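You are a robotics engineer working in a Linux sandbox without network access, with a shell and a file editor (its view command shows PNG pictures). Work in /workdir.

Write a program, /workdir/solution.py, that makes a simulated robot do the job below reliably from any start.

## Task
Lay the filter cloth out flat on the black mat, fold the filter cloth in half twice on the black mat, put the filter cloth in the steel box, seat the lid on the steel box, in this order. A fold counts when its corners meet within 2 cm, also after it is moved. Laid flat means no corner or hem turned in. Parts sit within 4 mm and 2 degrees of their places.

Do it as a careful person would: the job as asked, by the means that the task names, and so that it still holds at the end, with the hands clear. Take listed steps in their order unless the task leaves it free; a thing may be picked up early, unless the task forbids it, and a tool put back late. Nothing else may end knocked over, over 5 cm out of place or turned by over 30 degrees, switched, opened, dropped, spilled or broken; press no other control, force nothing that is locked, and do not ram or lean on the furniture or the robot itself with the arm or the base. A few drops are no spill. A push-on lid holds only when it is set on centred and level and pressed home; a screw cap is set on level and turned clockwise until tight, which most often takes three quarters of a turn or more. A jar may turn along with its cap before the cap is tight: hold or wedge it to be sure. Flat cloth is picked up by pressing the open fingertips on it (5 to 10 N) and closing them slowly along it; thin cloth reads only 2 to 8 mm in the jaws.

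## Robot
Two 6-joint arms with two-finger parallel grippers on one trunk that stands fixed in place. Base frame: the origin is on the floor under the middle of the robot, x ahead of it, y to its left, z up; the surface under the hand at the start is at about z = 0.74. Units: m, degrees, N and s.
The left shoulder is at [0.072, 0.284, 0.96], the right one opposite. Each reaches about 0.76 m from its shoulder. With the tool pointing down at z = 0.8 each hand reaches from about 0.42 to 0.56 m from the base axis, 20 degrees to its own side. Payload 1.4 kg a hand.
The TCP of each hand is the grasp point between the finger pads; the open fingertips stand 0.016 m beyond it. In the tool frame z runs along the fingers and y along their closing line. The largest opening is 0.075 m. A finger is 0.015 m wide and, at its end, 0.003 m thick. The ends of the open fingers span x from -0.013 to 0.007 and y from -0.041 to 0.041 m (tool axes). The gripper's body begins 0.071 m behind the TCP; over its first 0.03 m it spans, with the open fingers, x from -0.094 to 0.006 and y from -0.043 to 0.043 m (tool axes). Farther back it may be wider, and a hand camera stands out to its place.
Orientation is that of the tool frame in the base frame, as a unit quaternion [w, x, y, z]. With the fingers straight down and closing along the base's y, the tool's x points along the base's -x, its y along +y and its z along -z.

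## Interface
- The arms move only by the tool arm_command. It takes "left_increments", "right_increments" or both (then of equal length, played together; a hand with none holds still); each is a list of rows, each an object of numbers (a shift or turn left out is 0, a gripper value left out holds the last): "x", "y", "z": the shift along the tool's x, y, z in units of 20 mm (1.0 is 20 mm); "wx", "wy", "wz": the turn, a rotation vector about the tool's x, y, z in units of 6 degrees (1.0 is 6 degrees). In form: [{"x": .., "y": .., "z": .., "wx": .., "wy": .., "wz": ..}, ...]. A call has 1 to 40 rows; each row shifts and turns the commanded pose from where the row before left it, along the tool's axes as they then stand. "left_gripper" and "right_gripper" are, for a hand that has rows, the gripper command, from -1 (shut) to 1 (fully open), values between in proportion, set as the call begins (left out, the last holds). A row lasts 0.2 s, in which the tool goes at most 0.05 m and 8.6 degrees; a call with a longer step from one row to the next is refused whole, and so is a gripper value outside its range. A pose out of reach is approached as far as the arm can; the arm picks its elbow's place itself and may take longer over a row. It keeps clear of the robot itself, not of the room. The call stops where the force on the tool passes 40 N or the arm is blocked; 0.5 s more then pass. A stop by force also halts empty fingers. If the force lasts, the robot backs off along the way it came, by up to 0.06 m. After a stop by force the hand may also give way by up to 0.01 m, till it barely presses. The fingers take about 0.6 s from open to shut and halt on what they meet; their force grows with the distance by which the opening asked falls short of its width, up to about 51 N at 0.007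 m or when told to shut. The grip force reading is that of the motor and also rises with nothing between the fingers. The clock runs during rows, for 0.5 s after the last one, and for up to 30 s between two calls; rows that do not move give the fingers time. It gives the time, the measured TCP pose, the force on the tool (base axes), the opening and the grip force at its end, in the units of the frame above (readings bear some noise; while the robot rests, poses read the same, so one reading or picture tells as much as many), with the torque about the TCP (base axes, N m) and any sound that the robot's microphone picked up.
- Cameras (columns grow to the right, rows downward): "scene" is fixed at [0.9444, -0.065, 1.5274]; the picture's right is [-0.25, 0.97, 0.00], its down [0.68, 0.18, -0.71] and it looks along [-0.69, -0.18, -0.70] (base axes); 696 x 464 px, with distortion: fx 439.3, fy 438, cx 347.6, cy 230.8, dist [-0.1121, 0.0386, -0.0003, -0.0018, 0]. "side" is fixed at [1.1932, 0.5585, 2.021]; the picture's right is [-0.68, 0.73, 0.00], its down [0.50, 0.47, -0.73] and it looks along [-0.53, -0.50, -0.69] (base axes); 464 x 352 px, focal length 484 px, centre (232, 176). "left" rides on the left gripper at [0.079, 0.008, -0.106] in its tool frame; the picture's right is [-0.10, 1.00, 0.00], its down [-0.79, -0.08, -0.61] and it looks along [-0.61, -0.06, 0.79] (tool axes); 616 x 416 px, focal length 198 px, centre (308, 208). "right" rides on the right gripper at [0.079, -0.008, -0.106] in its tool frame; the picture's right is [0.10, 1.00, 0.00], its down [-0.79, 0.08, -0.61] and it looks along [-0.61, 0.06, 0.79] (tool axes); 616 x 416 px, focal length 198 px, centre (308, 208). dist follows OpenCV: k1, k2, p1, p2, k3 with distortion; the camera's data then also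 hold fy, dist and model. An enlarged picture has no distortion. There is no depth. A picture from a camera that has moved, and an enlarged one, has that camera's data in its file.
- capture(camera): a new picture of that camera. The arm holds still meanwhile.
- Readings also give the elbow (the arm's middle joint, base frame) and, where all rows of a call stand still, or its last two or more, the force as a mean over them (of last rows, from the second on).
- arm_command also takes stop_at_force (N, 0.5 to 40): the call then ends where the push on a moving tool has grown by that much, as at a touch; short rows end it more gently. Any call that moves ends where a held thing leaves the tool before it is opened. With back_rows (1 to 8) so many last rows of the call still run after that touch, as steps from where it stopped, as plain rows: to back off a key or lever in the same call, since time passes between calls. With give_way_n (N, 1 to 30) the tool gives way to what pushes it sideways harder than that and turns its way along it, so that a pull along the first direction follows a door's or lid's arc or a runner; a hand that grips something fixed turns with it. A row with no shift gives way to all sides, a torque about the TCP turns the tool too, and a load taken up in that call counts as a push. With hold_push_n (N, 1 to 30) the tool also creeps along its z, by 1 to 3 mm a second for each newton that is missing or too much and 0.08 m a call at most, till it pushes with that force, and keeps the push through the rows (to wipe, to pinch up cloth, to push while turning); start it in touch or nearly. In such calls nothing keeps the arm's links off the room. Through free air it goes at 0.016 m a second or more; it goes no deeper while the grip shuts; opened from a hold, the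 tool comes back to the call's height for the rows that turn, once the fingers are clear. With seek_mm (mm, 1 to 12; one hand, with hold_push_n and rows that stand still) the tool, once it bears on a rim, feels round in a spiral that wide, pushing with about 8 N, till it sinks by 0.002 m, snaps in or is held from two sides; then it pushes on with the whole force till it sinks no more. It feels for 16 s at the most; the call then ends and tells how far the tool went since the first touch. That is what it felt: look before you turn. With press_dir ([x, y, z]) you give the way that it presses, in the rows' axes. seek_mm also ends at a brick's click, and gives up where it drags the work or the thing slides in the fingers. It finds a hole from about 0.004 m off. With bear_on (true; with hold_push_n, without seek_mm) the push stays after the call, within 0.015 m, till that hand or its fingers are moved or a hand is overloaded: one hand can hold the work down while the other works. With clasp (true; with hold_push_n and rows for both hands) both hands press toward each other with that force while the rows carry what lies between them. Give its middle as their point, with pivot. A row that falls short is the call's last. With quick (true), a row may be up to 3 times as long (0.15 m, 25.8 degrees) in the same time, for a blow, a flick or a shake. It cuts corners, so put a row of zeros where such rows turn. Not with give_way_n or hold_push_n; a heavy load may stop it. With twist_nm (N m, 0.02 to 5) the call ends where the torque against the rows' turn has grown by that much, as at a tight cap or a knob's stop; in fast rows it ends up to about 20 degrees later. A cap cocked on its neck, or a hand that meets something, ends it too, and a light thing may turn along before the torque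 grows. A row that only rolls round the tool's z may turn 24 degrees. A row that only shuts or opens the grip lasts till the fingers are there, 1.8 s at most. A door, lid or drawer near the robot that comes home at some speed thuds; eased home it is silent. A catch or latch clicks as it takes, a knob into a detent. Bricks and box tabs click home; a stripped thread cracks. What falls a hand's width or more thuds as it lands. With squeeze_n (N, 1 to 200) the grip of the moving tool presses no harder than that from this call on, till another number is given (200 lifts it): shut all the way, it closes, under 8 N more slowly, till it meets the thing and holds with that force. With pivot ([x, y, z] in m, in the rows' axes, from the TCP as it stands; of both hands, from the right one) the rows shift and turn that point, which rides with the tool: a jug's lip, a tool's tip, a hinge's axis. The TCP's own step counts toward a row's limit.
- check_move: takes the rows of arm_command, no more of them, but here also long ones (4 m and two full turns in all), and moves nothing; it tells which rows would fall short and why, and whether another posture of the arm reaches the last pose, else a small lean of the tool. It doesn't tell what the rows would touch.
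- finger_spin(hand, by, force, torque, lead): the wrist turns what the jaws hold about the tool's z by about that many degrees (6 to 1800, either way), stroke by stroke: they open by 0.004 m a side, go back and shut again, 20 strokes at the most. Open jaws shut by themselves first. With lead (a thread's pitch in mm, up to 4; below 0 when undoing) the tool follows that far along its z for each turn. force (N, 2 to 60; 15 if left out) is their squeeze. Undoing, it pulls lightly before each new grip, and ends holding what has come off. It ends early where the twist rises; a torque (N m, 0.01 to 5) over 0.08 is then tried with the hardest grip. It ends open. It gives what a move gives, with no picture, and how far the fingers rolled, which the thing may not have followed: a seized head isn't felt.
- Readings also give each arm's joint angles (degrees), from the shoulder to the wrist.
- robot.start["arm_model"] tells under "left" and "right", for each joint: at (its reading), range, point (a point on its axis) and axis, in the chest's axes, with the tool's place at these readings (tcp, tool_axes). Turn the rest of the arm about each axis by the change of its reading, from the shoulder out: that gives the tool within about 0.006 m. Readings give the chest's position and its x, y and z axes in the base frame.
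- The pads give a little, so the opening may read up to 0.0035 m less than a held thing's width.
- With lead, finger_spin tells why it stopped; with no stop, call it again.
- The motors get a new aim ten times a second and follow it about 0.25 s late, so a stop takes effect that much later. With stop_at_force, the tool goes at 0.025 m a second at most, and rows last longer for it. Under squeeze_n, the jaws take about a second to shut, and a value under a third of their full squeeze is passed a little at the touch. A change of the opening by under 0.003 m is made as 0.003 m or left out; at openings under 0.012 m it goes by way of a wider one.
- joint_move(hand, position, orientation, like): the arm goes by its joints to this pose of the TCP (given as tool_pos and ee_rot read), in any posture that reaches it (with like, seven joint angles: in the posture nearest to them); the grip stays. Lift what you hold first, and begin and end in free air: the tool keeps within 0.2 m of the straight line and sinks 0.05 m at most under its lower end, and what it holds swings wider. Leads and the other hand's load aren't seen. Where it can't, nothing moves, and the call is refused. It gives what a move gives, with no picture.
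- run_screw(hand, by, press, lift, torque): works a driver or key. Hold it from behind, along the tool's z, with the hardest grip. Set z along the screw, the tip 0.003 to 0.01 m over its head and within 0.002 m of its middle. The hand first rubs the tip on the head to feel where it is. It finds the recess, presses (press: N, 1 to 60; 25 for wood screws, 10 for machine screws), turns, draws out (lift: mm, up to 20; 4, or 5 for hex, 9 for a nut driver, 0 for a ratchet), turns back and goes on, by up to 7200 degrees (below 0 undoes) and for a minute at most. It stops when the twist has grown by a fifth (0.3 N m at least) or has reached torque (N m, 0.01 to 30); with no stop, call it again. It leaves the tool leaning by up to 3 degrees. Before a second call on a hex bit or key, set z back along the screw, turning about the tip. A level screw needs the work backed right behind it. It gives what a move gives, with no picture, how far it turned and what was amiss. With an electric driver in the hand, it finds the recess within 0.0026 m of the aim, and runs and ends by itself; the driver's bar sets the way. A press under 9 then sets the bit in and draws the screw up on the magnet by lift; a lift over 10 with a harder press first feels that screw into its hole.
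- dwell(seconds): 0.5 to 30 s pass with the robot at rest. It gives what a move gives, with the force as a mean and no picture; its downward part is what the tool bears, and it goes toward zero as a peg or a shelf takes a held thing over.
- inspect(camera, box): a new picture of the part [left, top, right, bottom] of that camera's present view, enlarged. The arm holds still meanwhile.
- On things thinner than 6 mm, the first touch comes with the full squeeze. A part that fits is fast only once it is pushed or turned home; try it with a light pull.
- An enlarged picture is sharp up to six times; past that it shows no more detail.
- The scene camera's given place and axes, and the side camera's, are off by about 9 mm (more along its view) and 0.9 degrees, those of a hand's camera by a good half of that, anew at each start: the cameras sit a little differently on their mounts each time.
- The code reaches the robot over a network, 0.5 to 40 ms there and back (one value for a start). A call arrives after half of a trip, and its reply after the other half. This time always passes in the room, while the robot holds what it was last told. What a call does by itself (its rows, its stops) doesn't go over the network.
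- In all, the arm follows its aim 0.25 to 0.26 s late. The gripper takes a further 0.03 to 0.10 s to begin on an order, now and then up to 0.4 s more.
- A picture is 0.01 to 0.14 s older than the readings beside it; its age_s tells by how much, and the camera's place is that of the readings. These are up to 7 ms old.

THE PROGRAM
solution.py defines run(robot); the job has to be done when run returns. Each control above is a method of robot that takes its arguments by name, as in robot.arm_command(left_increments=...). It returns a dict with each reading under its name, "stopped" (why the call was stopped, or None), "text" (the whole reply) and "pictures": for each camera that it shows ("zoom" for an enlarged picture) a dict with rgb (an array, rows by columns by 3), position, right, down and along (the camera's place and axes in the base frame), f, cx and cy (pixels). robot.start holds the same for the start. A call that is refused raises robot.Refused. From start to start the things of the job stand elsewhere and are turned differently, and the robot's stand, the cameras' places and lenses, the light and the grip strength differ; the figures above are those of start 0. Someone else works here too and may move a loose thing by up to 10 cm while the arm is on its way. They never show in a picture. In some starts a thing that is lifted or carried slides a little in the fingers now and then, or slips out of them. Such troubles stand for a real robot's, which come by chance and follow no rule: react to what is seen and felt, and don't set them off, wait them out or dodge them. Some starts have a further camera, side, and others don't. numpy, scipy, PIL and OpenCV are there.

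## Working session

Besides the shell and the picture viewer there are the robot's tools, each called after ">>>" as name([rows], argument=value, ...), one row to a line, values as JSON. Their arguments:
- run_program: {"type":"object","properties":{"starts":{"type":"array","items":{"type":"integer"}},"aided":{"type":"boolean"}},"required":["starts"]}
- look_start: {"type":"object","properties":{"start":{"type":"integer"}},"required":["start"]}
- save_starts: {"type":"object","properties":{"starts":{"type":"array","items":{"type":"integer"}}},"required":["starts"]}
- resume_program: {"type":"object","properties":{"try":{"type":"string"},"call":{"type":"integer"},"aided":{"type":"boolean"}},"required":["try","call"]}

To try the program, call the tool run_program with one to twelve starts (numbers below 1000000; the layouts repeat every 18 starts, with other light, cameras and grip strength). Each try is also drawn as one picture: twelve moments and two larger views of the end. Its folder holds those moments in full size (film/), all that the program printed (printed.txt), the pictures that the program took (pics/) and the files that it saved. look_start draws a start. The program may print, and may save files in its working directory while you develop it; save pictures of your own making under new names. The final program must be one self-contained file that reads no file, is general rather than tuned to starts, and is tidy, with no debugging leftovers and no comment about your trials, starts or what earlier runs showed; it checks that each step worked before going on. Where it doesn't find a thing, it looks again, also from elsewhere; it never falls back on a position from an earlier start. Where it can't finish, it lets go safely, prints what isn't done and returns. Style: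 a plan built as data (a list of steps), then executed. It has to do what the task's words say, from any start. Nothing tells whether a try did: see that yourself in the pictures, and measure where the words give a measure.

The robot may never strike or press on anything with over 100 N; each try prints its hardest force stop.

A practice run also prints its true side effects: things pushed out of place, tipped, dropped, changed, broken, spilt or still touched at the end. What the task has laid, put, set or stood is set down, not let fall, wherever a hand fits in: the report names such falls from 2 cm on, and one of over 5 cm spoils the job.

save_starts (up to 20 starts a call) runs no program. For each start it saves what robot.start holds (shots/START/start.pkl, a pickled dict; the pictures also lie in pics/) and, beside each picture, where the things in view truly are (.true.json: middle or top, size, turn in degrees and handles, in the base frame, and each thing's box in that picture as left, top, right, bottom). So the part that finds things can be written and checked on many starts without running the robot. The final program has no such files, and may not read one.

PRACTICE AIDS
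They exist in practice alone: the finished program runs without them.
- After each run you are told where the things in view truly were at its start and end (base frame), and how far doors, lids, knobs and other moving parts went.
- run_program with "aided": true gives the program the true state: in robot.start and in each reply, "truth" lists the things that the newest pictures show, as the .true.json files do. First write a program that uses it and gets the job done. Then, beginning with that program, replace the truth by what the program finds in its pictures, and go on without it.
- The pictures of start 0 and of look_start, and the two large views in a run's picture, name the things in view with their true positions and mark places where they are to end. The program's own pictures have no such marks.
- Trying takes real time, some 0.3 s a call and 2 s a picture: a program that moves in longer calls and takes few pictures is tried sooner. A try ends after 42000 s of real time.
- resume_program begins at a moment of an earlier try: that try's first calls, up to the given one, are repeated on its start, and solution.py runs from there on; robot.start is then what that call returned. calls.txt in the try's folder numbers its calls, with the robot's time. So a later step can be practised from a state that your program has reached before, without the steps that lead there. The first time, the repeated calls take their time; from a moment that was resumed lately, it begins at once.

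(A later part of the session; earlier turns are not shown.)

```bash
cd /workdir; cat src/a_geometry.py src/b_pictures.py src/c_survey.py
```

```text
"""Spread a filter cloth on the mat, fold it twice, box it and seat the lid.

Lengths are in metres and angles in radians. Places are held in the mat frame:
the origin is on the floor under the mat's middle, x points to the wall, y to the left.
"""
import re
from contextlib import suppress
from functools import cached_property
from itertools import permutations

import cv2
import numpy as np
from scipy.interpolate import interp1d
from scipy.ndimage import gaussian_filter1d, map_coordinates, minimum_filter1d
from scipy.optimize import least_squares
from scipy.spatial.transform import Rotation

rad = np.radians
norm = np.linalg.norm

MAT_Z = 0.742
MAT_HALF = np.array([0.215, 0.200])
TABLE_SIDES = np.array([0.364, 0.455, 0.245, 0.465])
SIDE_NORMALS = np.array([[1., 0, 0], [0, 1, 0], [-1, 0, 0], [0, -1, 0]])
UP = np.array([0., 0, 1])


class Failed(Exception):
    """A step cannot be finished."""


# ---------------------------------------------------------------- geometry

def turn(vector):
    return cv2.Rodrigues(np.asarray(vector, float))[0]


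def turn_vector(matrix):
    return Rotation.from_matrix(matrix).as_rotvec()


def about_z(angle):
    return turn([0, 0, angle])


def unit(vector):
    vector = np.asarray(vector, float)
    return vector / np.maximum(norm(vector, axis=-1, keepdims=True), 1e-12)


def heading(vector):
    return np.arctan2(vector[1], vector[0])


def direction(angle):
    return np.array([np.cos(angle), np.sin(angle)])


def left_of(vector):
    return np.stack([-vector[..., 1], vector[..., 0]], -1)


def wrap(angle, period=2 * np.pi):
    return (angle + period / 2) % period - period / 2


def at(xy, height=0.0):
    """The point at this height over the mat's surface."""
    return np.array([xy[0], xy[1], MAT_Z + height])


class Square:
    """A square block: its middle, the heading of one side, half its side, and the height and slope of its top."""

    def __init__(self, middle, yaw, half, height=0.0, slope=(0.0, 0.0)):
        self.middle, self.yaw, self.half, self.height = np.array(middle[:2]), wrap(yaw, np.pi / 2), half, height
        self.slope = np.array(slope)

    def top(self, xy):
        """The points of its top's plane over these places."""
        return np.concatenate([xy, MAT_Z + self.height + (xy - self.middle) @ self.slope[:, None]], -1)

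    def local(self, points):
        return (np.asarray(points)[..., :2] - self.middle) @ about_z(self.yaw)[:2, :2]

    def corners(self):
        return self.middle + self.half * np.array([[1, 1], [-1, 1], [-1, -1], [1, -1]]) @ about_z(-self.yaw)[:2, :2]

    def outside(self, points):
        """How far the points lie outside the square, seen from above; negative inside."""
        beyond = np.abs(self.local(points)) - self.half
        return norm(np.maximum(beyond, 0), axis=-1) + np.minimum(beyond.max(-1), 0)

    def gaps(self, balls):
        """How far each ball (x, y, z, radius) is from the walls."""
        return np.hypot(self.outside(balls), np.maximum(balls[:, 2] - MAT_Z - self.height, 0)) - balls[:, 3]


# ---------------------------------------------------------------- arm kinematics

SHOULDER_OFFSET, UPPER_ARM, FOREARM, FOREARM_BEND, WRIST_LINK = 0.02, 0.264, 0.25224, rad(13.76), 0.074
WRIST_TO_TCP = np.array([0.044, 0, 0.1663])
TCP_TO_TIP = np.array([-0.001, 0, 0.0185])
FINGERS_DOWN = np.diag([-1., 1, -1])
JOINT_LOW = rad([-140, -80, 26, -84, -80, -113])
JOINT_HIGH = rad([140, 112, 168, 84, 80, 113])


def chain(q):
    """Elbow, wrist pitch joint, wrist centre, TCP and tool axes, from the arm's foot."""
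    swing = about_z(q[0])
    elbow = np.array([SHOULDER_OFFSET + UPPER_ARM * np.sin(q[1]), 0, UPPER_ARM * np.cos(q[1])])
    slope = q[1] + q[2] - FOREARM_BEND
    joint = elbow + FOREARM * np.array([np.sin(slope), 0, np.cos(slope)])
    pitch = swing @ turn([0, q[1] + q[2] + q[3] - np.pi, 0])
    axes = pitch @ turn([q[4], 0, 0]) @ about_z(q[5]) @ FINGERS_DOWN
    wrist = swing @ joint - WRIST_LINK * pitch[:, 2]
    return swing @ elbow, swing @ joint, wrist, wrist + axes @ WRIST_TO_TCP, axes


def solve_chain(tcp, axes):
    """Joint angles for a TCP pose; the elbow angle goes negative where it is too far."""
    wrist = tcp - axes @ WRIST_TO_TCP
    swing = heading(wrist)
    local = about_z(-swing) @ axes @ FINGERS_DOWN
    pitch = np.arctan2(local[0, 2], local[2, 2])
    side = -np.arcsin(np.clip(local[1, 2], -1, 1))
    roll = np.arctan2(local[1, 0], local[1, 1])
    out = np.hypot(*wrist[:2]) + WRIST_LINK * np.sin(pitch) - SHOULDER_OFFSET
    high = wrist[2] + WRIST_LINK * np.cos(pitch)
    cosine = (out ** 2 + high ** 2 - UPPER_ARM ** 2 - FOREARM ** 2) / (2 * UPPER_ARM * FOREARM)
    bend = np.arccos(np.clip(cosine, -1, 1))
    lift = np.arctan2(out, high) - np.arctan2(FOREARM * np.sin(bend), UPPER_ARM + FOREARM * np.cos(bend))
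    elbow = bend + FOREARM_BEND - max(cosine - 1, 0)
    return np.array([swing, lift, elbow, pitch + np.pi - lift - elbow, side, roll])


def stiction(q):
    """How far each joint trails its aim; the shoulder's friction grows with its load."""
    return rad([0.44, max(0.85 + 0.9 * np.sin(q[1]), 0.6), 1.1, 1.25, 1.05, 0.95])


def joint_room(q):
    """The smallest distance of any joint from the end of its working range."""
    return min((q - JOINT_LOW).min(), (JOINT_HIGH - q).min())


# ---------------------------------------------------------------- pictures

WOOD_TINT = np.array([0.225, 0.33])
CLOTH_TINT = np.array([0.06, 0.18])
GRIPPER_TINT = np.array([0.035, 0.035])
GRIPPER_OUTLINE = np.array([[-0.36, -0.22], [-0.86, 0.40], [-0.62, 0.85], [-0.45, 1.1], [0.45, 1.1],
                            [0.62, 0.85], [0.86, 0.40], [0.36, -0.22]])


class View:
    """One picture with its lens and its camera's pose in the mat frame."""

    def __init__(self, camera, data):
        self.camera, self.rgb = camera, data['rgb']
        self.focal = np.array([data['f'], data.get('fy', data['f'])])
        self.centre = np.array([data['cx'], data['cy']])
        self.lens = np.array(data.get('dist', np.zeros(5)), float)
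        self.read_place = np.array(data['position'], float)
        self.read_axes = Rotation.from_matrix(np.column_stack([data['right'], data['down'], data['along']])).as_matrix()
        self.place, self.axes = self.read_place, self.read_axes
        self.white = np.zeros(2)
        self.q, self.hidden = None, np.zeros(self.rgb.shape[:2], bool)
        self.logs = np.log(cv2.GaussianBlur(self.rgb.astype(np.float32), (0, 0), 0.8) + 4)

    def project(self, points, pose=None):
        place, axes = pose or (self.place, self.axes)
        local = (np.asarray(points, float) - place) @ axes
        flat = local[..., :2] / np.maximum(local[..., 2:], 1e-3)
        if self.lens.any():
            k1, k2, p1, p2, k3 = self.lens
            x, y = flat[..., 0], flat[..., 1]
            r2 = np.minimum(x * x + y * y, 2.0)
            gain = 1 + k1 * r2 + k2 * r2 ** 2 + k3 * r2 ** 3
            flat = np.stack([x * gain + 2 * p1 * x * y + p2 * (r2 + 2 * x * x),
                             y * gain + p1 * (r2 + 2 * y * y) + 2 * p2 * x * y], -1)
        return flat * self.focal + self.centre

    def rays(self, pixels):
        pixels = np.asarray(pixels, float)
        flat = (pixels - self.centre) / self.focal
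        if self.lens.any():
            flat = cv2.undistortPoints(flat.reshape(-1, 1, 2), np.eye(3), self.lens).reshape(flat.shape)
        return unit(np.concatenate([flat, np.ones_like(flat[..., :1])], -1) @ self.axes.T)

    def on_plane(self, pixels, z=MAT_Z):
        rays = self.rays(pixels)
        return self.place + rays * (z - self.place[2]) / np.minimum(rays[..., 2:], -1e-3)

    def inside(self, pixels, margin=1):
        height, width = self.rgb.shape[:2]
        return ((pixels > margin) & (pixels < np.array([width, height]) - margin)).all(-1)

    def sample(self, image, pixels):
        return map_coordinates(image, [pixels[..., 1] - 0.5, pixels[..., 0] - 0.5], order=1, mode='nearest')

    def tint(self):
        """Log colour ratios red/green and green/blue, free of the camera's colour cast."""
        return self.logs[..., :2] - self.logs[..., 1:] - self.white.astype(np.float32)

    def wood(self):
        tint = self.tint()
        return (tint[..., 0] > 0.145) & (tint[..., 1] > 0.22) & (tint[..., 0] < 0.36) & (tint[..., 1] < 0.5)

    def grey(self):
        return (np.abs(self.tint() - 0.015) < 0.085).all(-1)

    def clear_of_gripper(self):
        """False where a hand camera may see its own gripper."""
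        mask = np.ones(self.rgb.shape[:2], np.uint8)
        if self.q is not None:
            cv2.fillPoly(mask, [np.int32(GRIPPER_OUTLINE * self.focal + self.centre)], 0)
        return mask > 0


class Grid:
    """A raster on a level plane; rows run along x and columns along y."""

    def __init__(self, low, high, step):
        self.low, self.step = np.array(low, float), step
        self.xy = np.stack(np.meshgrid(*[np.arange(a, b, step) for a, b in zip(low, high)], indexing='ij'), -1)

    def cell(self, xy):
        return (np.asarray(xy)[..., :2] - self.low) / self.step

    def place(self, cell):
        return self.low + np.asarray(cell) * self.step

    def draw(self, view, image, z=MAT_Z, outside=0.0):
        """The image as it would look from straight above, were all of it at height z."""
        points = np.concatenate([self.xy, np.full_like(self.xy[..., :1], z)], -1)
        pixels = (view.project(points) - 0.5).astype(np.float32)
        return cv2.remap(image.astype(np.float32), pixels[..., 0], pixels[..., 1], cv2.INTER_LINEAR,
                         borderValue=(outside,) * 3)

    def read(self, image, xy):
        cell = self.cell(xy)
        return map_coordinates(image.astype(np.float32), [cell[..., 0], cell[..., 1]], order=1, mode='nearest')


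def find_mat(view):
    """The mat's middle and turn in the base frame, and the camera's colour cast."""
    grid = Grid((-0.5, -1.2), (1.4, 1.0), 0.01)
    tints = grid.draw(view, view.tint(), outside=-9)[45:135, 50:180].reshape(-1, 2)
    counts, a, b = np.histogram2d(*tints.T, bins=30, range=[[0.05, 0.45], [0.15, 0.55]])
    i, j = np.unravel_index(cv2.GaussianBlur(counts, (0, 0), 1).argmax(), counts.shape)
    view.white = view.white + np.array([a[i:i + 2].mean(), b[j:j + 2].mean()]) - WOOD_TINT
    wood = view.wood()
    dark = view.grey() & (view.logs[..., 1] < np.median(view.logs[..., 1][wood]) - 0.4)
    wood, dark = grid.draw(view, wood), grid.draw(view, dark)
    best = (-np.inf,)
    for angle in rad(np.arange(-80, 81, 2.5)):
        xy = Grid((-0.62, -0.62), (0.625, 0.625), 0.01).xy @ about_z(angle)[:2, :2]
        beyond = (xy @ SIDE_NORMALS[:, :2].T - TABLE_SIDES).max(-1)
        mat = (np.abs(xy) < MAT_HALF).all(-1)
        wood_shape = ((beyond < 0) & ~mat) * 1.0 - 2.0 * mat - 1.0 * ((beyond > 0.02) & (beyond < 0.08))
        score = (cv2.matchTemplate(wood, np.float32(wood_shape), cv2.TM_CCORR)
                 + cv2.matchTemplate(dark, np.float32(mat), cv2.TM_CCORR))
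        cell = np.unravel_index(score.argmax(), score.shape)
        if score[cell] > best[0]:
            best = (score[cell], grid.place(np.array(cell) + 62), angle)
    if best[0] < 2000:
        return None
    return best[1], best[2]


def measure_white(view):
    """Set the view's colour cast from what it shows of the mat and the table; False if too little."""
    xy = Grid((-0.24, -0.45), (0.35, 0.45), 0.01).xy.reshape(-1, 2)
    pixels = view.project(np.c_[xy, np.full(len(xy), MAT_Z)])
    seen = view.inside(pixels)
    xy, (columns, rows) = xy[seen], pixels[seen].astype(int).T
    tint, clear = view.tint()[rows, columns], view.clear_of_gripper()[rows, columns]
    on_mat = (np.abs(xy) < MAT_HALF - 0.02).all(1) & view.grey()[rows, columns] & clear
    on_wood = (np.abs(xy) > MAT_HALF + 0.02).any(1) & view.wood()[rows, columns]
    casts = np.vstack([tint[on_mat], tint[on_wood] - WOOD_TINT])
    if len(casts) < 150:
        return False
    view.white = view.white + np.median(casts, 0)
    return True


def find_sides(view, reach, table):
    """Points on the sides of the mat (0-3) and the table (4-7), each with its pixel and normal."""
    redness = np.exp(view.logs[..., 0] - view.white[0]) - np.exp(view.logs[..., 2] + view.white[1])
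    wood, grey = view.wood().astype(np.float32), view.grey().astype(np.float32)
    clear = view.clear_of_gripper().astype(np.float32)
    steps = np.arange(-reach - 4, reach + 4.1, 0.5)
    found = []
    for side in range(8):
        sides, z = (np.tile(MAT_HALF, 2), MAT_Z) if side < 4 else (table, MAT_Z - 0.002)
        outward, along = SIDE_NORMALS[side % 4], SIDE_NORMALS[(side + 1) % 4]
        if side >= 4 and view.place @ outward > sides[side % 4] - 0.01:
            continue
        spots = np.linspace(0.015 - sides[(side + 3) % 4], sides[(side + 1) % 4] - 0.015, 32)
        points = outward * sides[side % 4] + spots[:, None] * along + z * UP
        pixels = view.project(points)
        normals = left_of(unit(view.project(points + 1e-3 * along) - pixels))
        to_wood = view.project(points + 1e-3 * outward * (1 if side < 4 else -1)) - pixels
        normals *= np.sign((to_wood * normals).sum(1))[:, None]
        lines = pixels[:, None] + steps[:, None] * normals[:, None]
        value, is_wood, is_grey, usable = (view.sample(image, lines) for image in (redness, wood, grey, clear))
        usable = usable * view.inside(lines)
        fit = is_wood[:, 14:] * is_grey[:, :-14] * usable[:, 14:] * usable[:, :-14]
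        rise = (value[:, 8:-6] - value[:, 6:-8]) * (fit > 0.7) / (1 + (steps[7:-7] / reach) ** 2)
        for i in np.flatnonzero((rise.max(1) > 2) & ((points - view.place) @ view.axes[:, 2] > 0.05)):
            k = rise[i].argmax() + 7
            ramp = value[i, k - 5:k + 6]
            if ramp[-1] - ramp[0] > 15:
                offset = steps[k - 5] + 0.5 * (((ramp[-1] - ramp) / (ramp[-1] - ramp[0])).sum() - 0.5)
                found.append(np.r_[side, points[i], pixels[i] + offset * normals[i], normals[i]])
    return np.array(found).reshape(-1, 8)


# ---------------------------------------------------------------- self-calibration

FINGER_ENDS = np.array([[0.005, -0.039, 0.016], [0.005, 0.039, 0.016]])
HANDS = ('left', 'right')


def robust_fit(residuals, covariance, guess, noise):
    """Most likely parameters under a Gaussian prior round zero and heavy-tailed residuals."""
    prior, x = np.linalg.inv(covariance), guess.copy()
    start = residuals(x)
    slopes = np.array([(residuals(x + 1e-5 * e) - start) / 1e-5 for e in np.eye(len(x))]).T
    for _ in range(8):
        error = residuals(x)
        weight = 1 / (noise ** 2 + (1.4 * error) ** 2)
        information = prior + (slopes.T * weight) @ slopes
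        x = x - np.linalg.solve(information, prior @ x + (slopes.T * weight) @ error)
    return x, np.linalg.inv(information)


class Survey:
    """A Kalman estimate of how the stand, the cameras and the joints truly sit, learnt from pictures."""

    def __init__(self, start, mat_middle, mat_turn):
        stand = np.r_[-about_z(-mat_turn)[:2, :2] @ mat_middle, -mat_turn]
        camera = [0.007] * 3 + [rad(0.7)] * 3
        arm = [rad(1.5)] * 6 + [0.002] * 3 + [rad(0.8)] * 3 + [0.004] * 3 + [rad(0.5)] * 3
        parts = [('stand', stand, [0.03, 0.03, rad(3)]), ('table', TABLE_SIDES, [0.008] * 4),
                 ('scene', np.zeros(6), camera), ('side', np.zeros(6), camera),
                 ('left', np.zeros(18), arm), ('right', np.zeros(18), arm)]
        ends = np.cumsum([len(mean) for _, mean, _ in parts])
        self.part = {name: np.arange(end - len(mean), end) for (name, mean, _), end in zip(parts, ends)}
        self.x = np.concatenate([mean for _, mean, _ in parts])
        self.covariance = np.diag(np.concatenate([spread for _, _, spread in parts]) ** 2)
        self.foot, self.mount, self.white, self.fixed = {}, {}, {}, {}
        chest = np.array(start['chest position'])
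        for name in HANDS:
            model, view = start['arm_model'][name], View(name, start['pictures'][name])
            axes = Rotation.from_matrix(np.transpose(model['tool_axes'])).as_matrix()
            self.foot[name] = chest + np.r_[model['point'][0][:2], 0]
            self.mount[name] = (axes.T @ (view.read_place - chest - model['tcp']), axes.T @ view.read_axes)
            body = view.tint()[int(0.92 * len(view.rgb)):, int(view.centre[0]) - 25:int(view.centre[0]) + 25]
            self.white[name] = np.median(body.reshape(-1, 2), 0) - GRIPPER_TINT

    def stand(self, x=None):
        tx, ty, angle = (self.x if x is None else x)[self.part['stand']]
        return np.array([tx, ty, 0]), about_z(angle)

    def foot_pose(self, name, x=None):
        x = self.x if x is None else x
        shift, swing = self.stand(x)
        own = x[self.part[name]]
        return shift + swing @ (self.foot[name] + own[6:9]), swing @ turn(own[9:12])

    def tool_pose(self, name, q, x=None):
        x = self.x if x is None else x
        foot, lean = self.foot_pose(name, x)
        tcp, axes = chain(q + x[self.part[name]][:6])[3:]
        return foot + lean @ tcp, lean @ axes

    def joints_for(self, name, tcp, axes):
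        foot, lean = self.foot_pose(name)
        return solve_chain(lean.T @ (tcp - foot), lean.T @ axes) - self.x[self.part[name]][:6]

    def mount_pose(self, name, x=None):
        own = (self.x if x is None else x)[self.part[name]]
        return self.mount[name][0] + own[12:15], turn(own[15:18]) @ self.mount[name][1]

    def camera_pose(self, view, x):
        if view.q is None:
            shift, swing = self.stand(x)
            own = x[self.part[view.camera]]
            return shift + swing @ (view.read_place + own[:3]), swing @ turn(own[3:]) @ view.read_axes
        tcp, axes = self.tool_pose(view.camera, view.q, x)
        place, camera_axes = self.mount_pose(view.camera, x)
        return tcp + axes @ place, axes @ camera_axes

    def view(self, camera, data):
        view = View(camera, data)
        view.white = self.white.get(camera, np.zeros(2))
        if camera in HANDS:
            place, camera_axes = self.mount[camera]
            axes = view.read_axes @ camera_axes.T
            view.q = solve_chain(view.read_place - axes @ place - self.foot[camera], axes)
        view.place, view.axes = self.camera_pose(view, self.x)
        return view

    def slopes(self, function, names):
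        """How a function of the estimate changes with the named parts of it."""
        slopes = np.zeros((len(function(self.x)), len(self.x)))
        for i in np.concatenate([self.part[name] for name in names]):
            step = np.eye(len(self.x))[i] * 1e-5
            slopes[:, i] = (function(self.x + step) - function(self.x - step)) / 2e-5
        return slopes

    def absorb(self, slopes, before, change, after):
        """Take in that a linear function of the estimate, spread as before, proved to be change, spread as after."""
        gain = self.covariance @ slopes.T @ np.linalg.inv(before)
        self.x = self.x + gain @ change
        self.covariance = self.covariance - gain @ (before - after) @ gain.T

    def register(self, view):
        """Fit the view's pose to the sides of the mat and the table, and learn from it."""
        place, axes, table = view.place, view.axes, self.x[self.part['table']]

        def deviation(x):
            other_place, other_axes = self.camera_pose(view, x)
            return np.r_[other_place - place, turn_vector(other_axes @ axes.T), x[self.part['table']] - table]

        def pose(change):
            return place + change[:3], turn(change[3:6]) @ axes

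        slopes = self.slopes(deviation, ('stand', 'table', view.camera))
        play = [0.0002] * 3 + [rad(0.01)] * 3 if view.q is None else [0.0012] * 3 + [rad(0.2)] * 3
        before = slopes @ self.covariance @ slopes.T + np.diag(np.r_[play, [0.001] * 4] ** 2)
        spread = np.sqrt(before.diagonal())
        widest = np.clip(2.5 * view.focal[0] * (spread[:3].max() / (place[2] - MAT_Z) + spread[3:6].max()), 6, 26)
        change = np.zeros(10)
        for reach in (widest, widest / 2.5, 3):
            view.place, view.axes = pose(change)
            found = find_sides(view, round(reach), table + change[6:])
            if len(found) < 15:
                view.place, view.axes = place, axes
                return False
            side, found_at = found[:, 0].astype(int), change[6:].copy()

            def residuals(trial):
                moved = ((side >= 4) * (trial[6:] - found_at)[side % 4])[:, None] * SIDE_NORMALS[side % 4]
                return ((view.project(found[:, 1:4] + moved, pose(trial)) - found[:, 4:6]) * found[:, 6:]).sum(1)

            change, after = robust_fit(residuals, before, change, max(reach / 5, 0.8))
        if np.median(np.abs(residuals(change))) > 0.7 or change @ np.linalg.solve(before, change) > 45:
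            view.place, view.axes = place, axes
            return False
        self.absorb(slopes, before, change, after)
        view.place, view.axes = pose(change)
        return True

    def register_fingers(self, name, views):
        """Learn where a hand's camera sits from the open fingers, which stay dark in every view."""
        view = views[0]
        bright = np.max([v.logs[..., 1] for v in views], 0)

        def ends(x):
            return view.project(FINGER_ENDS, self.mount_pose(name, x)).ravel()

        seen = []
        for u, v in ends(self.x).reshape(2, 2).astype(int):
            patch = cv2.resize(np.exp(bright[v - 20:v + 40, u - 24:u + 24]), None, fx=4, fy=4,
                               interpolation=cv2.INTER_CUBIC)
            dark, light = np.percentile(patch[160:], 10), np.median(patch[:80])
            _, labels, stats, _ = cv2.connectedComponentsWithStats(np.uint8(patch < 0.55 * dark + 0.45 * light))
            if light < 1.6 * dark or len(stats) < 2:
                return False
            rows, columns = np.nonzero(labels == 1 + stats[1:, cv2.CC_STAT_AREA].argmax())
            if rows.min() == 0:
                return False
            seen += [u - 24 + (columns[rows < rows.min() + 6].mean() + 0.5) / 4, v - 20 + rows.min() / 4 - 0.5]
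        slopes, noise = self.slopes(ends, (name,)), np.eye(4) * 0.8 ** 2
        before = slopes @ self.covariance @ slopes.T
        share = before @ np.linalg.inv(before + noise)
        surprise = seen - ends(self.x)
        if surprise @ np.linalg.solve(before + noise, surprise) > 30:
            return False
        self.absorb(slopes, before, share @ surprise, before - share @ before)
        return True
```

```bash
cd /workdir; cat src/d_motion.py src/e_setup.py
```

```text
# ---------------------------------------------------------------- motion

JOINT_SIGNS = {'left': np.array([-1, 1, 1, 1, 1, 1]), 'right': np.array([1, 1, 1, 1, -1, -1])}
JOINT_STIFFNESS = np.array([80., 80, 80, 10, 10, 10])
JOINT_EASE = np.array([1, 1, 1, 0.5, 0.3, 0.3])
OPEN = 0.075
ROW_TIME = 0.2
GRIPPER_BALLS = np.array([[-0.044, 0, -0.12, 0.04], [-0.066, 0, -0.085, 0.045], [-0.022, 0, -0.085, 0.045],
                          [0.04, 0, -0.105, 0.014], [0.085, 0, -0.112, 0.021], [-0.02, 0, -0.045, 0.032],
                          [-0.008, 0, -0.015, 0.02], [-0.003, 0, 0.005, 0.012]])
PLATE = np.array([[-0.09, -0.432, 0.795], [0.161, 0.432, 0.858]])
PLATE_MARGINS = np.array([0.017, 0.015, 0.017, 0.017, 0.034, 0.035, 0.015, 0.016, 0.038, 0.038, 0.048])
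ARM_GAP = 0.02


def grip_axes(facing, tilt=0.0, tilt_heading=None):
    """Tool axes with the camera looking along facing, and the fingers tilted toward tilt_heading."""
    toward = facing if tilt_heading is None else tilt_heading
    return turn(-tilt * np.r_[left_of(direction(toward)), 0]) @ about_z(facing) @ FINGERS_DOWN


def gap_between(balls, others):
    return (norm(balls[:, None, :3] - others[:, :3], axis=2) - balls[:, 3:] - others[:, 3]).min()


def tip_jacobian(q):
    def tip(angles):
        tcp, axes = chain(angles)[3:]
        return tcp + axes @ TCP_TO_TIP
    return np.array([(tip(q + 1e-4 * e) - tip(q)) / 1e-4 for e in np.eye(6)]).T


class Hand:
    """One arm, addressed by the true pose of the point between its fingertips."""

    def __init__(self, name, survey, start, obstacles):
        self.name, self.survey, self.obstacles = name, survey, obstacles
        self.read(start)
        self.aim = self.q.copy()
        self.goal = self.q.copy()
        self.load, self.support, self.burden = np.zeros(6), np.zeros(6), 0.0
        self.opening, self.astray = OPEN, False

    def read(self, reply):
        angles = np.array(reply[self.name + '_joint angles'])[[0, 1, 3, 4, 5, 6]]
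        self.q = rad(angles - [0, 0, 0, 0, 90, 0]) * JOINT_SIGNS[self.name]
        self.width = reply[self.name + '_grip_width']
        self.force = self.survey.stand()[1] @ reply[self.name + '_wrist_force']

    @property
    def foot(self):
        return self.survey.foot_pose(self.name)[0]

    def pose(self, q=None):
        tcp, axes = self.survey.tool_pose(self.name, self.q if q is None else q)
        return tcp + axes @ TCP_TO_TIP, axes

    @property
    def tip(self):
        return self.pose()[0]

    def joints(self, tip, axes):
        return self.survey.joints_for(self.name, tip - axes @ TCP_TO_TIP, axes)

    def crowding(self, q):
        """How far each part of the hand intrudes on the room kept round the robot, the table and the things on it."""
        balls = self.balls(q)[-11:]
        shift, swing = self.survey.stand()
        centres = (balls[:, :3] - shift) @ swing
        gaps = [norm(centres - np.clip(centres, *PLATE), axis=1) - balls[:, 3] - PLATE_MARGINS,
                norm(balls[3:, :2] - self.foot[:2], axis=1) - balls[3:, 3] - 0.07,
                balls[:-3, 2] - balls[:-3, 3] - MAT_Z - 0.015]
        gaps += [thing.gaps(balls[:-2]) - 0.013 for thing in self.obstacles.values()]
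        return np.maximum(-np.concatenate(gaps), 0)

    def can_take(self, q):
        return joint_room(q) > rad(2) and not self.crowding(q).any()

    def reach(self, tip, axes, guess=None, hinge=None):
        """Joint angles that put the fingertips there, the axes turned as little as need be, and that about the hinge."""
        def misfit(q):
            place, actual = self.pose(q)
            error = turn_vector(actual @ axes.T)
            error = error if hinge is None else error - 0.7 * (error @ hinge) * hinge
            return np.r_[(place - tip) / 0.0005, error / rad(10), self.crowding(q) / 0.001]

        low, high = JOINT_LOW + rad(2), JOINT_HIGH - rad(2)
        q = self.joints(tip, axes)
        guess = q if guess is None else guess
        if self.can_take(q) and abs(q[5] - guess[5]) < np.pi:
            return q
        return least_squares(misfit, np.clip(guess, low + 0.01, high - 0.01), bounds=(low, high), ftol=1e-3,
                             max_nfev=60).x

    def shifted(self, q, tip):
        """Joint angles near these that bring the fingertips to this place nearby."""
        for _ in range(3):
            slopes = self.survey.foot_pose(self.name)[1] @ tip_jacobian(q) * JOINT_EASE
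            step = slopes.T @ np.linalg.solve(slopes @ slopes.T + 1e-4 * np.eye(3), tip - self.pose(q)[0])
            q = np.clip(q + JOINT_EASE * step, JOINT_LOW - rad(2), JOINT_HIGH + rad(2))
        return q

    def outward(self, xy):
        return heading(np.asarray(xy)[:2] - self.foot[:2])

    def balls(self, q=None):
        """Balls (x, y, z, radius) that cover the arm; the last eight are the hand."""
        q = (self.q if q is None else q) + self.survey.x[self.survey.part[self.name]][:6]
        elbow, joint, wrist, tcp, axes = chain(q)
        motor = wrist + 0.055 * np.cross(about_z(q[0])[:, 1], unit(joint - wrist))
        centres = np.vstack([np.linspace(0 * elbow, elbow, 6), np.linspace(elbow, joint, 6), wrist, motor,
                             tcp + GRIPPER_BALLS[:, :3] @ axes.T])
        foot, lean = self.survey.foot_pose(self.name)
        return np.c_[foot + centres @ lean.T, np.r_[np.full(14, 0.042), GRIPPER_BALLS[:, 3]]]

    def fingers(self, q, opening):
        """Balls that cover the fingers at this opening."""
        tip, axes = self.pose(q)
        return np.array([np.r_[tip + axes @ [x, side * (opening / 2 + y), z], radius] for side in (1, -1)
                         for x, y, z, radius in ((0, 0, -0.006, 0.008), (-0.004, 0.002, -0.024, 0.012),
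                                                 (-0.01, 0.004, -0.045, 0.018))])

    def bearing(self, force, q=None):
        """The joint offsets with which the fingertips exert this force."""
        return tip_jacobian(self.q if q is None else q).T @ (self.survey.stand()[1].T @ force) / JOINT_STIFFNESS

    def aims_along(self, path, load):
        """Joint aims that make the sticking joints follow the path, bear the hand's burden and end with this load."""
        usual = stiction(self.q)
        lead = np.clip(self.aim - self.q - self.load - self.support, -1.8 * usual, 1.8 * usual)
        ways = first_ways = np.sign(lead)
        surplus = np.maximum(np.abs(lead) - usual, -rad(0.15)) * (np.abs(lead) > 0.6 * usual) * (not self.load.any())
        driven, last, aims = np.zeros(6, bool), self.q, []
        for k, q in enumerate(path):
            moves, presses = np.abs(q - last) > rad(0.1), np.abs(load) > 0.5 * usual
            ways = np.where(presses, np.sign(load), np.where(moves, np.sign(q - last), ways))
            driven, last = driven | moves | presses, np.where(moves, q, last)
            kept = (ways == first_ways) * (np.abs(q - self.q) < rad(15)) * ~presses
            lead = lead + driven * np.clip(ways * (stiction(q) + kept * surplus) - lead, -rad(1.6), rad(1.6))
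            share = min((k + 1) / max(len(path) - 1, 1), 1)
            self.support = self.bearing(self.burden * UP, q) if self.burden else np.zeros(6)
            aims.append(q + lead + self.support + self.load + share * (load - self.load))
        return aims


def row_between(before, after):
    """The row that leads from one set of joint angles to another."""
    (tcp, axes), (next_tcp, next_axes) = chain(before)[3:], chain(after)[3:]
    numbers = np.r_[axes.T @ (next_tcp - tcp) / 0.02, turn_vector(axes.T @ next_axes) / rad(6)]
    return dict(zip(('x', 'y', 'z', 'wx', 'wy', 'wz'), numbers.tolist()))


def row_length(before, after):
    """That row's share of the longest step allowed."""
    numbers = list(row_between(before, after).values())
    return max(norm(numbers[:3]) * 0.02 / 0.049, norm(numbers[3:]) * 6 / 8.4)


def short_steps(before, after):
    """The way between two sets of joint angles for each hand, cut into steps that a row can make."""
    parts = int(np.ceil(max(row_length(a, b) for a, b in zip(before, after))))
    if parts <= 1:
        return [after]
    stops = np.linspace(before, after, parts + 1)
    return [step for a, b in zip(stops, stops[1:]) for step in short_steps(a, b)]


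def paced(path):
    """The path (steps by hands by joints), slowed where it is fast and eased in and out."""
    lengths = np.array([max(max(row_length(a, b) for a, b in zip(before, after)), np.abs(after - before).max() / rad(13))
                        for before, after in zip(path, path[1:])])
    gone = np.cumsum(lengths) - lengths / 2
    allowed = np.minimum(np.sqrt(0.04 + np.minimum(0.5 * gone, 0.22 * (lengths.sum() - gone))), 0.86)
    times = np.r_[0, np.cumsum(np.maximum(lengths / allowed, 1))]
    return interp1d(times, path, axis=0)(np.linspace(0, times[-1], int(np.ceil(times[-1] - 0.01)) + 1))


class Rig:
    """Both arms and all cameras."""

    def __init__(self, robot, survey):
        self.robot, self.survey, self.obstacles = robot, survey, {}
        self.left, self.right = self.hands = [Hand(name, survey, robot.start, self.obstacles) for name in HANDS]

    def other(self, hand):
        return self.right if hand is self.left else self.left

    def hidden(self, view):
        """Where the robot may stand between the camera and the table."""
        mask = np.uint8(~view.clear_of_gripper())
        shift, swing = self.survey.stand()
        plate = np.array([[x, y, z] for x in np.linspace(*PLATE[:, 0], 3) for y in np.linspace(*PLATE[:, 1], 9)
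                          for z in PLATE[:, 2]]) @ swing.T + shift
        plate = plate[(plate - view.place) @ view.axes[:, 2] > 0.05]
        if len(plate):
            cv2.fillConvexPoly(mask, cv2.convexHull(np.int32(view.project(plate))), 1)
        for hand in self.hands:
            for ball in hand.balls()[:0 if hand.name == view.camera else None]:
                depth = (ball[:3] - view.place) @ view.axes[:, 2]
                if depth > 0.1:
                    radius = (ball[3] + 0.022) * view.focal[0] * norm(ball[:3] - view.place) / depth ** 2
                    cv2.circle(mask, tuple(int(n) for n in view.project(ball[:3])), int(radius), 1, -1)
        return mask > 0

    def read(self, reply):
        for hand in self.hands:
            hand.read(reply)
        return reply

    def anchor(self, hand):
        """Make the pose where the hand is its commanded pose, which is unknown after a row fell short."""
        q = hand.q.copy()
        tcp, axes = chain(q)[3:]
        angles = np.degrees(q * JOINT_SIGNS[hand.name]) + [0, 0, 0, 0, 90, 0]
        with suppress(self.robot.Refused):
            self.read(self.robot.joint_move(hand=hand.name, position=(self.survey.foot[hand.name] + tcp).tolist(),
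                                            orientation=np.roll(Rotation.from_matrix(axes).as_quat(), 1).tolist(),
                                            like=np.insert(angles, 2, 0).tolist()))
            hand.aim, hand.astray = q, False
        note('anchor', hand.name, not hand.astray)

    def command(self, steps, **arguments):
        """One call that leads the hands' aims through these steps; its reply, and the number of rows that ran."""
        for hand, aims in steps.items():
            arguments[hand.name + '_increments'] = [row_between(a, b) for a, b in zip([hand.aim] + aims, aims)]
        reply = self.read(self.robot.arm_command(**arguments))
        short = dict(re.findall(r'(\w+) hand out of reach.*?row (\d+)', reply['text'])) if len(steps) == 2 else {}
        count = min([len(aims)] + [int(row) for row in short.values()])
        for hand, aims in steps.items():
            hand.aim, hand.astray = aims[count - 1], hand.astray or hand.name in short
            if reply['stopped']:
                hand.aim, hand.goal, hand.astray = hand.q.copy(), hand.q.copy(), False
                hand.load, hand.support = np.zeros(6), np.zeros(6)
            if hand.astray and hand.tip[2] > MAT_Z + 0.025:
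                self.anchor(hand)
        return reply, count

    def set_jaws(self, openings):
        for hand, opening in openings.items():
            hand.opening = opening
        return {hand.name + '_gripper': float(2 * opening / OPEN - 1) for hand, opening in openings.items()}

    def play(self, paths, openings=None, loads=None, **options):
        """Run joint paths of equal length; False if the robot stopped short of their end."""
        hands, aims = list(paths), []
        path = paced(np.stack([[hand.q] + list(paths[hand]) for hand in hands], 1))
        for k, hand in enumerate(hands):
            load = (loads or {}).get(hand, np.zeros(6))
            aims.append(hand.aims_along(list(path[1:, k]) + [path[-1, k]], load))
            hand.goal, hand.load = path[-1, k], load
        steps = [np.array([hand.aim for hand in hands])]
        for step in np.stack(aims, 1):
            steps += short_steps(steps[-1], step)
        steps, jaws, setbacks = steps[1:], self.set_jaws(openings or {}), 0
        while steps:
            chunk = (short_steps(np.array([hand.aim for hand in hands]), steps[0]) + steps[1:])
            reply, count = self.command({hand: [step[k] for step in chunk[:40]] for k, hand in enumerate(hands)},
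                                        **jaws, **options)
            setbacks += count < len(chunk[:40])
            if reply['stopped'] or 'meet the other arm' in reply['text'] or setbacks > 3:
                return False
            steps, jaws = chunk[count:], {}
        return True

    def trace(self, routes, speed, rows=1, arcs=False):
        """Joint paths that lead the fingertips in step through lists of joint angles, straight or round the shoulder."""
        paths = {hand: [] for hand in routes}
        stops = {hand: [(hand.pose(q)[0], q) for q in [hand.q] + route] for hand, route in routes.items()}
        for k in range(len(next(iter(routes.values())))):
            legs = {hand: stop[k] + stop[k + 1] for hand, stop in stops.items()}
            count = max(max(norm(end - tip) / (speed * ROW_TIME), np.abs(end_q - q).max() / rad(12))
                        for tip, q, end, end_q in legs.values())
            for share in np.linspace(0, 1, max(int(np.ceil(count)), rows) + 1)[1:]:
                for hand, (tip, q, end, end_q) in legs.items():
                    place = tip + share * (end - tip)
                    if arcs:
                        radii = norm(np.array([tip, end])[:, :2] - hand.foot[:2], axis=1)
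                        place[:2] = hand.foot[:2] + np.interp(share, [0, 1], radii) * direction(hand.outward(place))
                    between = hand.shifted(q + share * (end_q - q), place)
                    if share < 1 and hand.crowding(between).max() > 0.003:
                        between = hand.reach(place, hand.pose(between)[1], between)
                    paths[hand].append(between)
        return paths

    def line(self, routes, speed=0.2, rows=1, **extras):
        return self.play(self.trace(routes, speed, rows), **extras)

    def swing(self, goals, **extras):
        """Go to these joint angles by the shortest way."""
        count = int(max(np.abs(q - hand.q).max() / rad(12) for hand, q in goals.items())) + 2
        return self.play({hand: np.linspace(hand.q, q, count)[1:] for hand, q in goals.items()}, **extras)

    def travel(self, goals, **extras):
        """Go through free air to these joint angles, one hand waiting for the other where they would meet."""
        paths = self.trace({hand: [q] for hand, q in goals.items()}, 0.25, arcs=True)
        count = len(next(iter(paths.values())))
        balls = [[hand.balls(q) for q in [hand.q] + paths.get(hand, [hand.q] * count)] for hand in self.hands]

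        def steps(wait):
            return np.clip(np.arange(count + abs(wait) + 1)[:, None] - np.maximum([wait, -wait], 0), 0, count)

        def gap(wait):
            return min(gap_between(balls[0][i], balls[1][j]) for i, j in steps(wait))

        wait = max((0, -count // 2, count // 2, -count, count), key=lambda wait: min(gap(wait), ARM_GAP))
        return self.play({hand: [([hand.q] + paths[hand])[k] for k in ks[1:]]
                          for hand, ks in zip(self.hands, steps(wait).T) if hand in goals}, **extras)

    def settle(self, hands, within=0.003, tries=2):
        """Nudge the joints until the fingertips rest where they were last sent."""
        for _ in range(tries):
            astray = [hand for hand in hands if norm(hand.tip - hand.pose(hand.goal)[0]) > within]
            if astray:
                self.play({hand: [hand.goal] for hand in astray})

    def grip(self, openings, rows=2, **options):
        """Set the fingers' openings while the arms keep their aim."""
        self.command({hand: [hand.aim] * rows for hand in openings}, **self.set_jaws(openings), **options)

    def rest(self, seconds):
        self.read(self.robot.dwell(seconds=seconds))

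    def look(self, camera):
        """A new picture; that of a hand camera is fitted to the mat."""
        for pause in (0, 1.0):
            if pause:
                self.rest(pause)
            view = self.survey.view(camera, self.robot.capture(camera=camera)['pictures'][camera])
            view.registered = camera not in HANDS or self.survey.register(view)
            if view.registered:
                break
        view.hidden = self.hidden(view)
        return view

    def glance(self, hand):
        """A new picture of a hand's camera, placed by the arm's readings alone."""
        return self.survey.view(hand.name, self.robot.capture(camera=hand.name)['pictures'][hand.name])

    def zoom(self, view, points, margin=0.0):
        """An enlarged picture, from where the view was taken, of the part round these points."""
        spots = np.array([point + margin * np.array([x, y, 0]) for point in points for x in (-1, 1) for y in (-1, 1)])
        pixels, size = view.project(spots), np.array(view.rgb.shape[1::-1])
        span = size * np.clip((np.ptp(pixels, axis=0) / size).max(), 1 / 6, 1)
        corner = np.clip((pixels.min(0) + pixels.max(0) - span) / 2, 0, size - span)
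        box = [int(n) for n in np.r_[corner, corner + span]]
        close = self.survey.view(view.camera, self.robot.inspect(camera=view.camera, box=box)['pictures']['zoom'])
        close.place, close.axes = view.place, view.axes
        close.hidden = self.hidden(close)
        return close

    def fixed_views(self, points, margin=0.0):
        """Enlarged pictures of these points from the cameras that stand in the room."""
        return [self.zoom(self.survey.view(*start), points, margin) for start in self.survey.fixed.items()]

    def close_views(self, hands, points, margin):
        """Enlarged pictures of these points from the cameras in the room and those of these hands."""
        return self.fixed_views(points, margin) + [self.zoom(self.look(hand.name), points, margin) for hand in hands]


# ---------------------------------------------------------------- getting ready

def start_survey(robot):
    """Find the mat and fit the fixed cameras to it."""
    pictures = dict(robot.start['pictures'])
    fixed = [name for name in ('scene', 'side') if name in pictures]
    for camera in fixed * 3:
        view = View(camera, pictures[camera])
        mat = find_mat(view)
        if mat is not None:
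            break
        pictures[camera] = robot.capture(camera=camera)['pictures'][camera]
    else:
        raise Failed('the mat is not in view')
    survey = Survey(robot.start, *mat)
    survey.white[camera] = view.white
    for camera in fixed:
        view = survey.view(camera, pictures[camera])
        measure_white(view)
        survey.register(view)
        measure_white(view)
        survey.white[camera] = view.white
        survey.fixed[camera] = pictures[camera]
    return survey


def survey_poses(hand):
    """Poses high over the table from which the hand's camera sees the sides of the mat."""
    middle = hand.outward((0, 0))
    inward = -1 if hand.name == 'left' else 1
    poses = []
    for swing, reach, height, tilt, roll in ((-18, 0.33, 0.27, 8, 25), (-12, 0.42, 0.20, 12, -20),
                                             (-25, 0.47, 0.16, 20, 60), (-22, 0.40, 0.25, 42, 0)):
        way = middle + inward * rad(swing)
        poses.append(hand.reach(at(hand.foot[:2] + reach * direction(way), height),
                                grip_axes(way + inward * rad(roll), rad(tilt), way)))
    return poses


def learn_arms(rig):
    """Show each hand's camera the mat from several poses."""
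    views = {hand: [] for hand in rig.hands}
    for poses in zip(*[survey_poses(hand) for hand in rig.hands]):
        rig.swing(dict(zip(rig.hands, poses)))
        for hand in rig.hands:
            view = rig.look(hand.name)
            if view.registered and measure_white(view):
                rig.survey.white[hand.name] = view.white
            views[hand].append(view)
    for hand in rig.hands:
        rig.survey.register_fingers(hand.name, views[hand])
```

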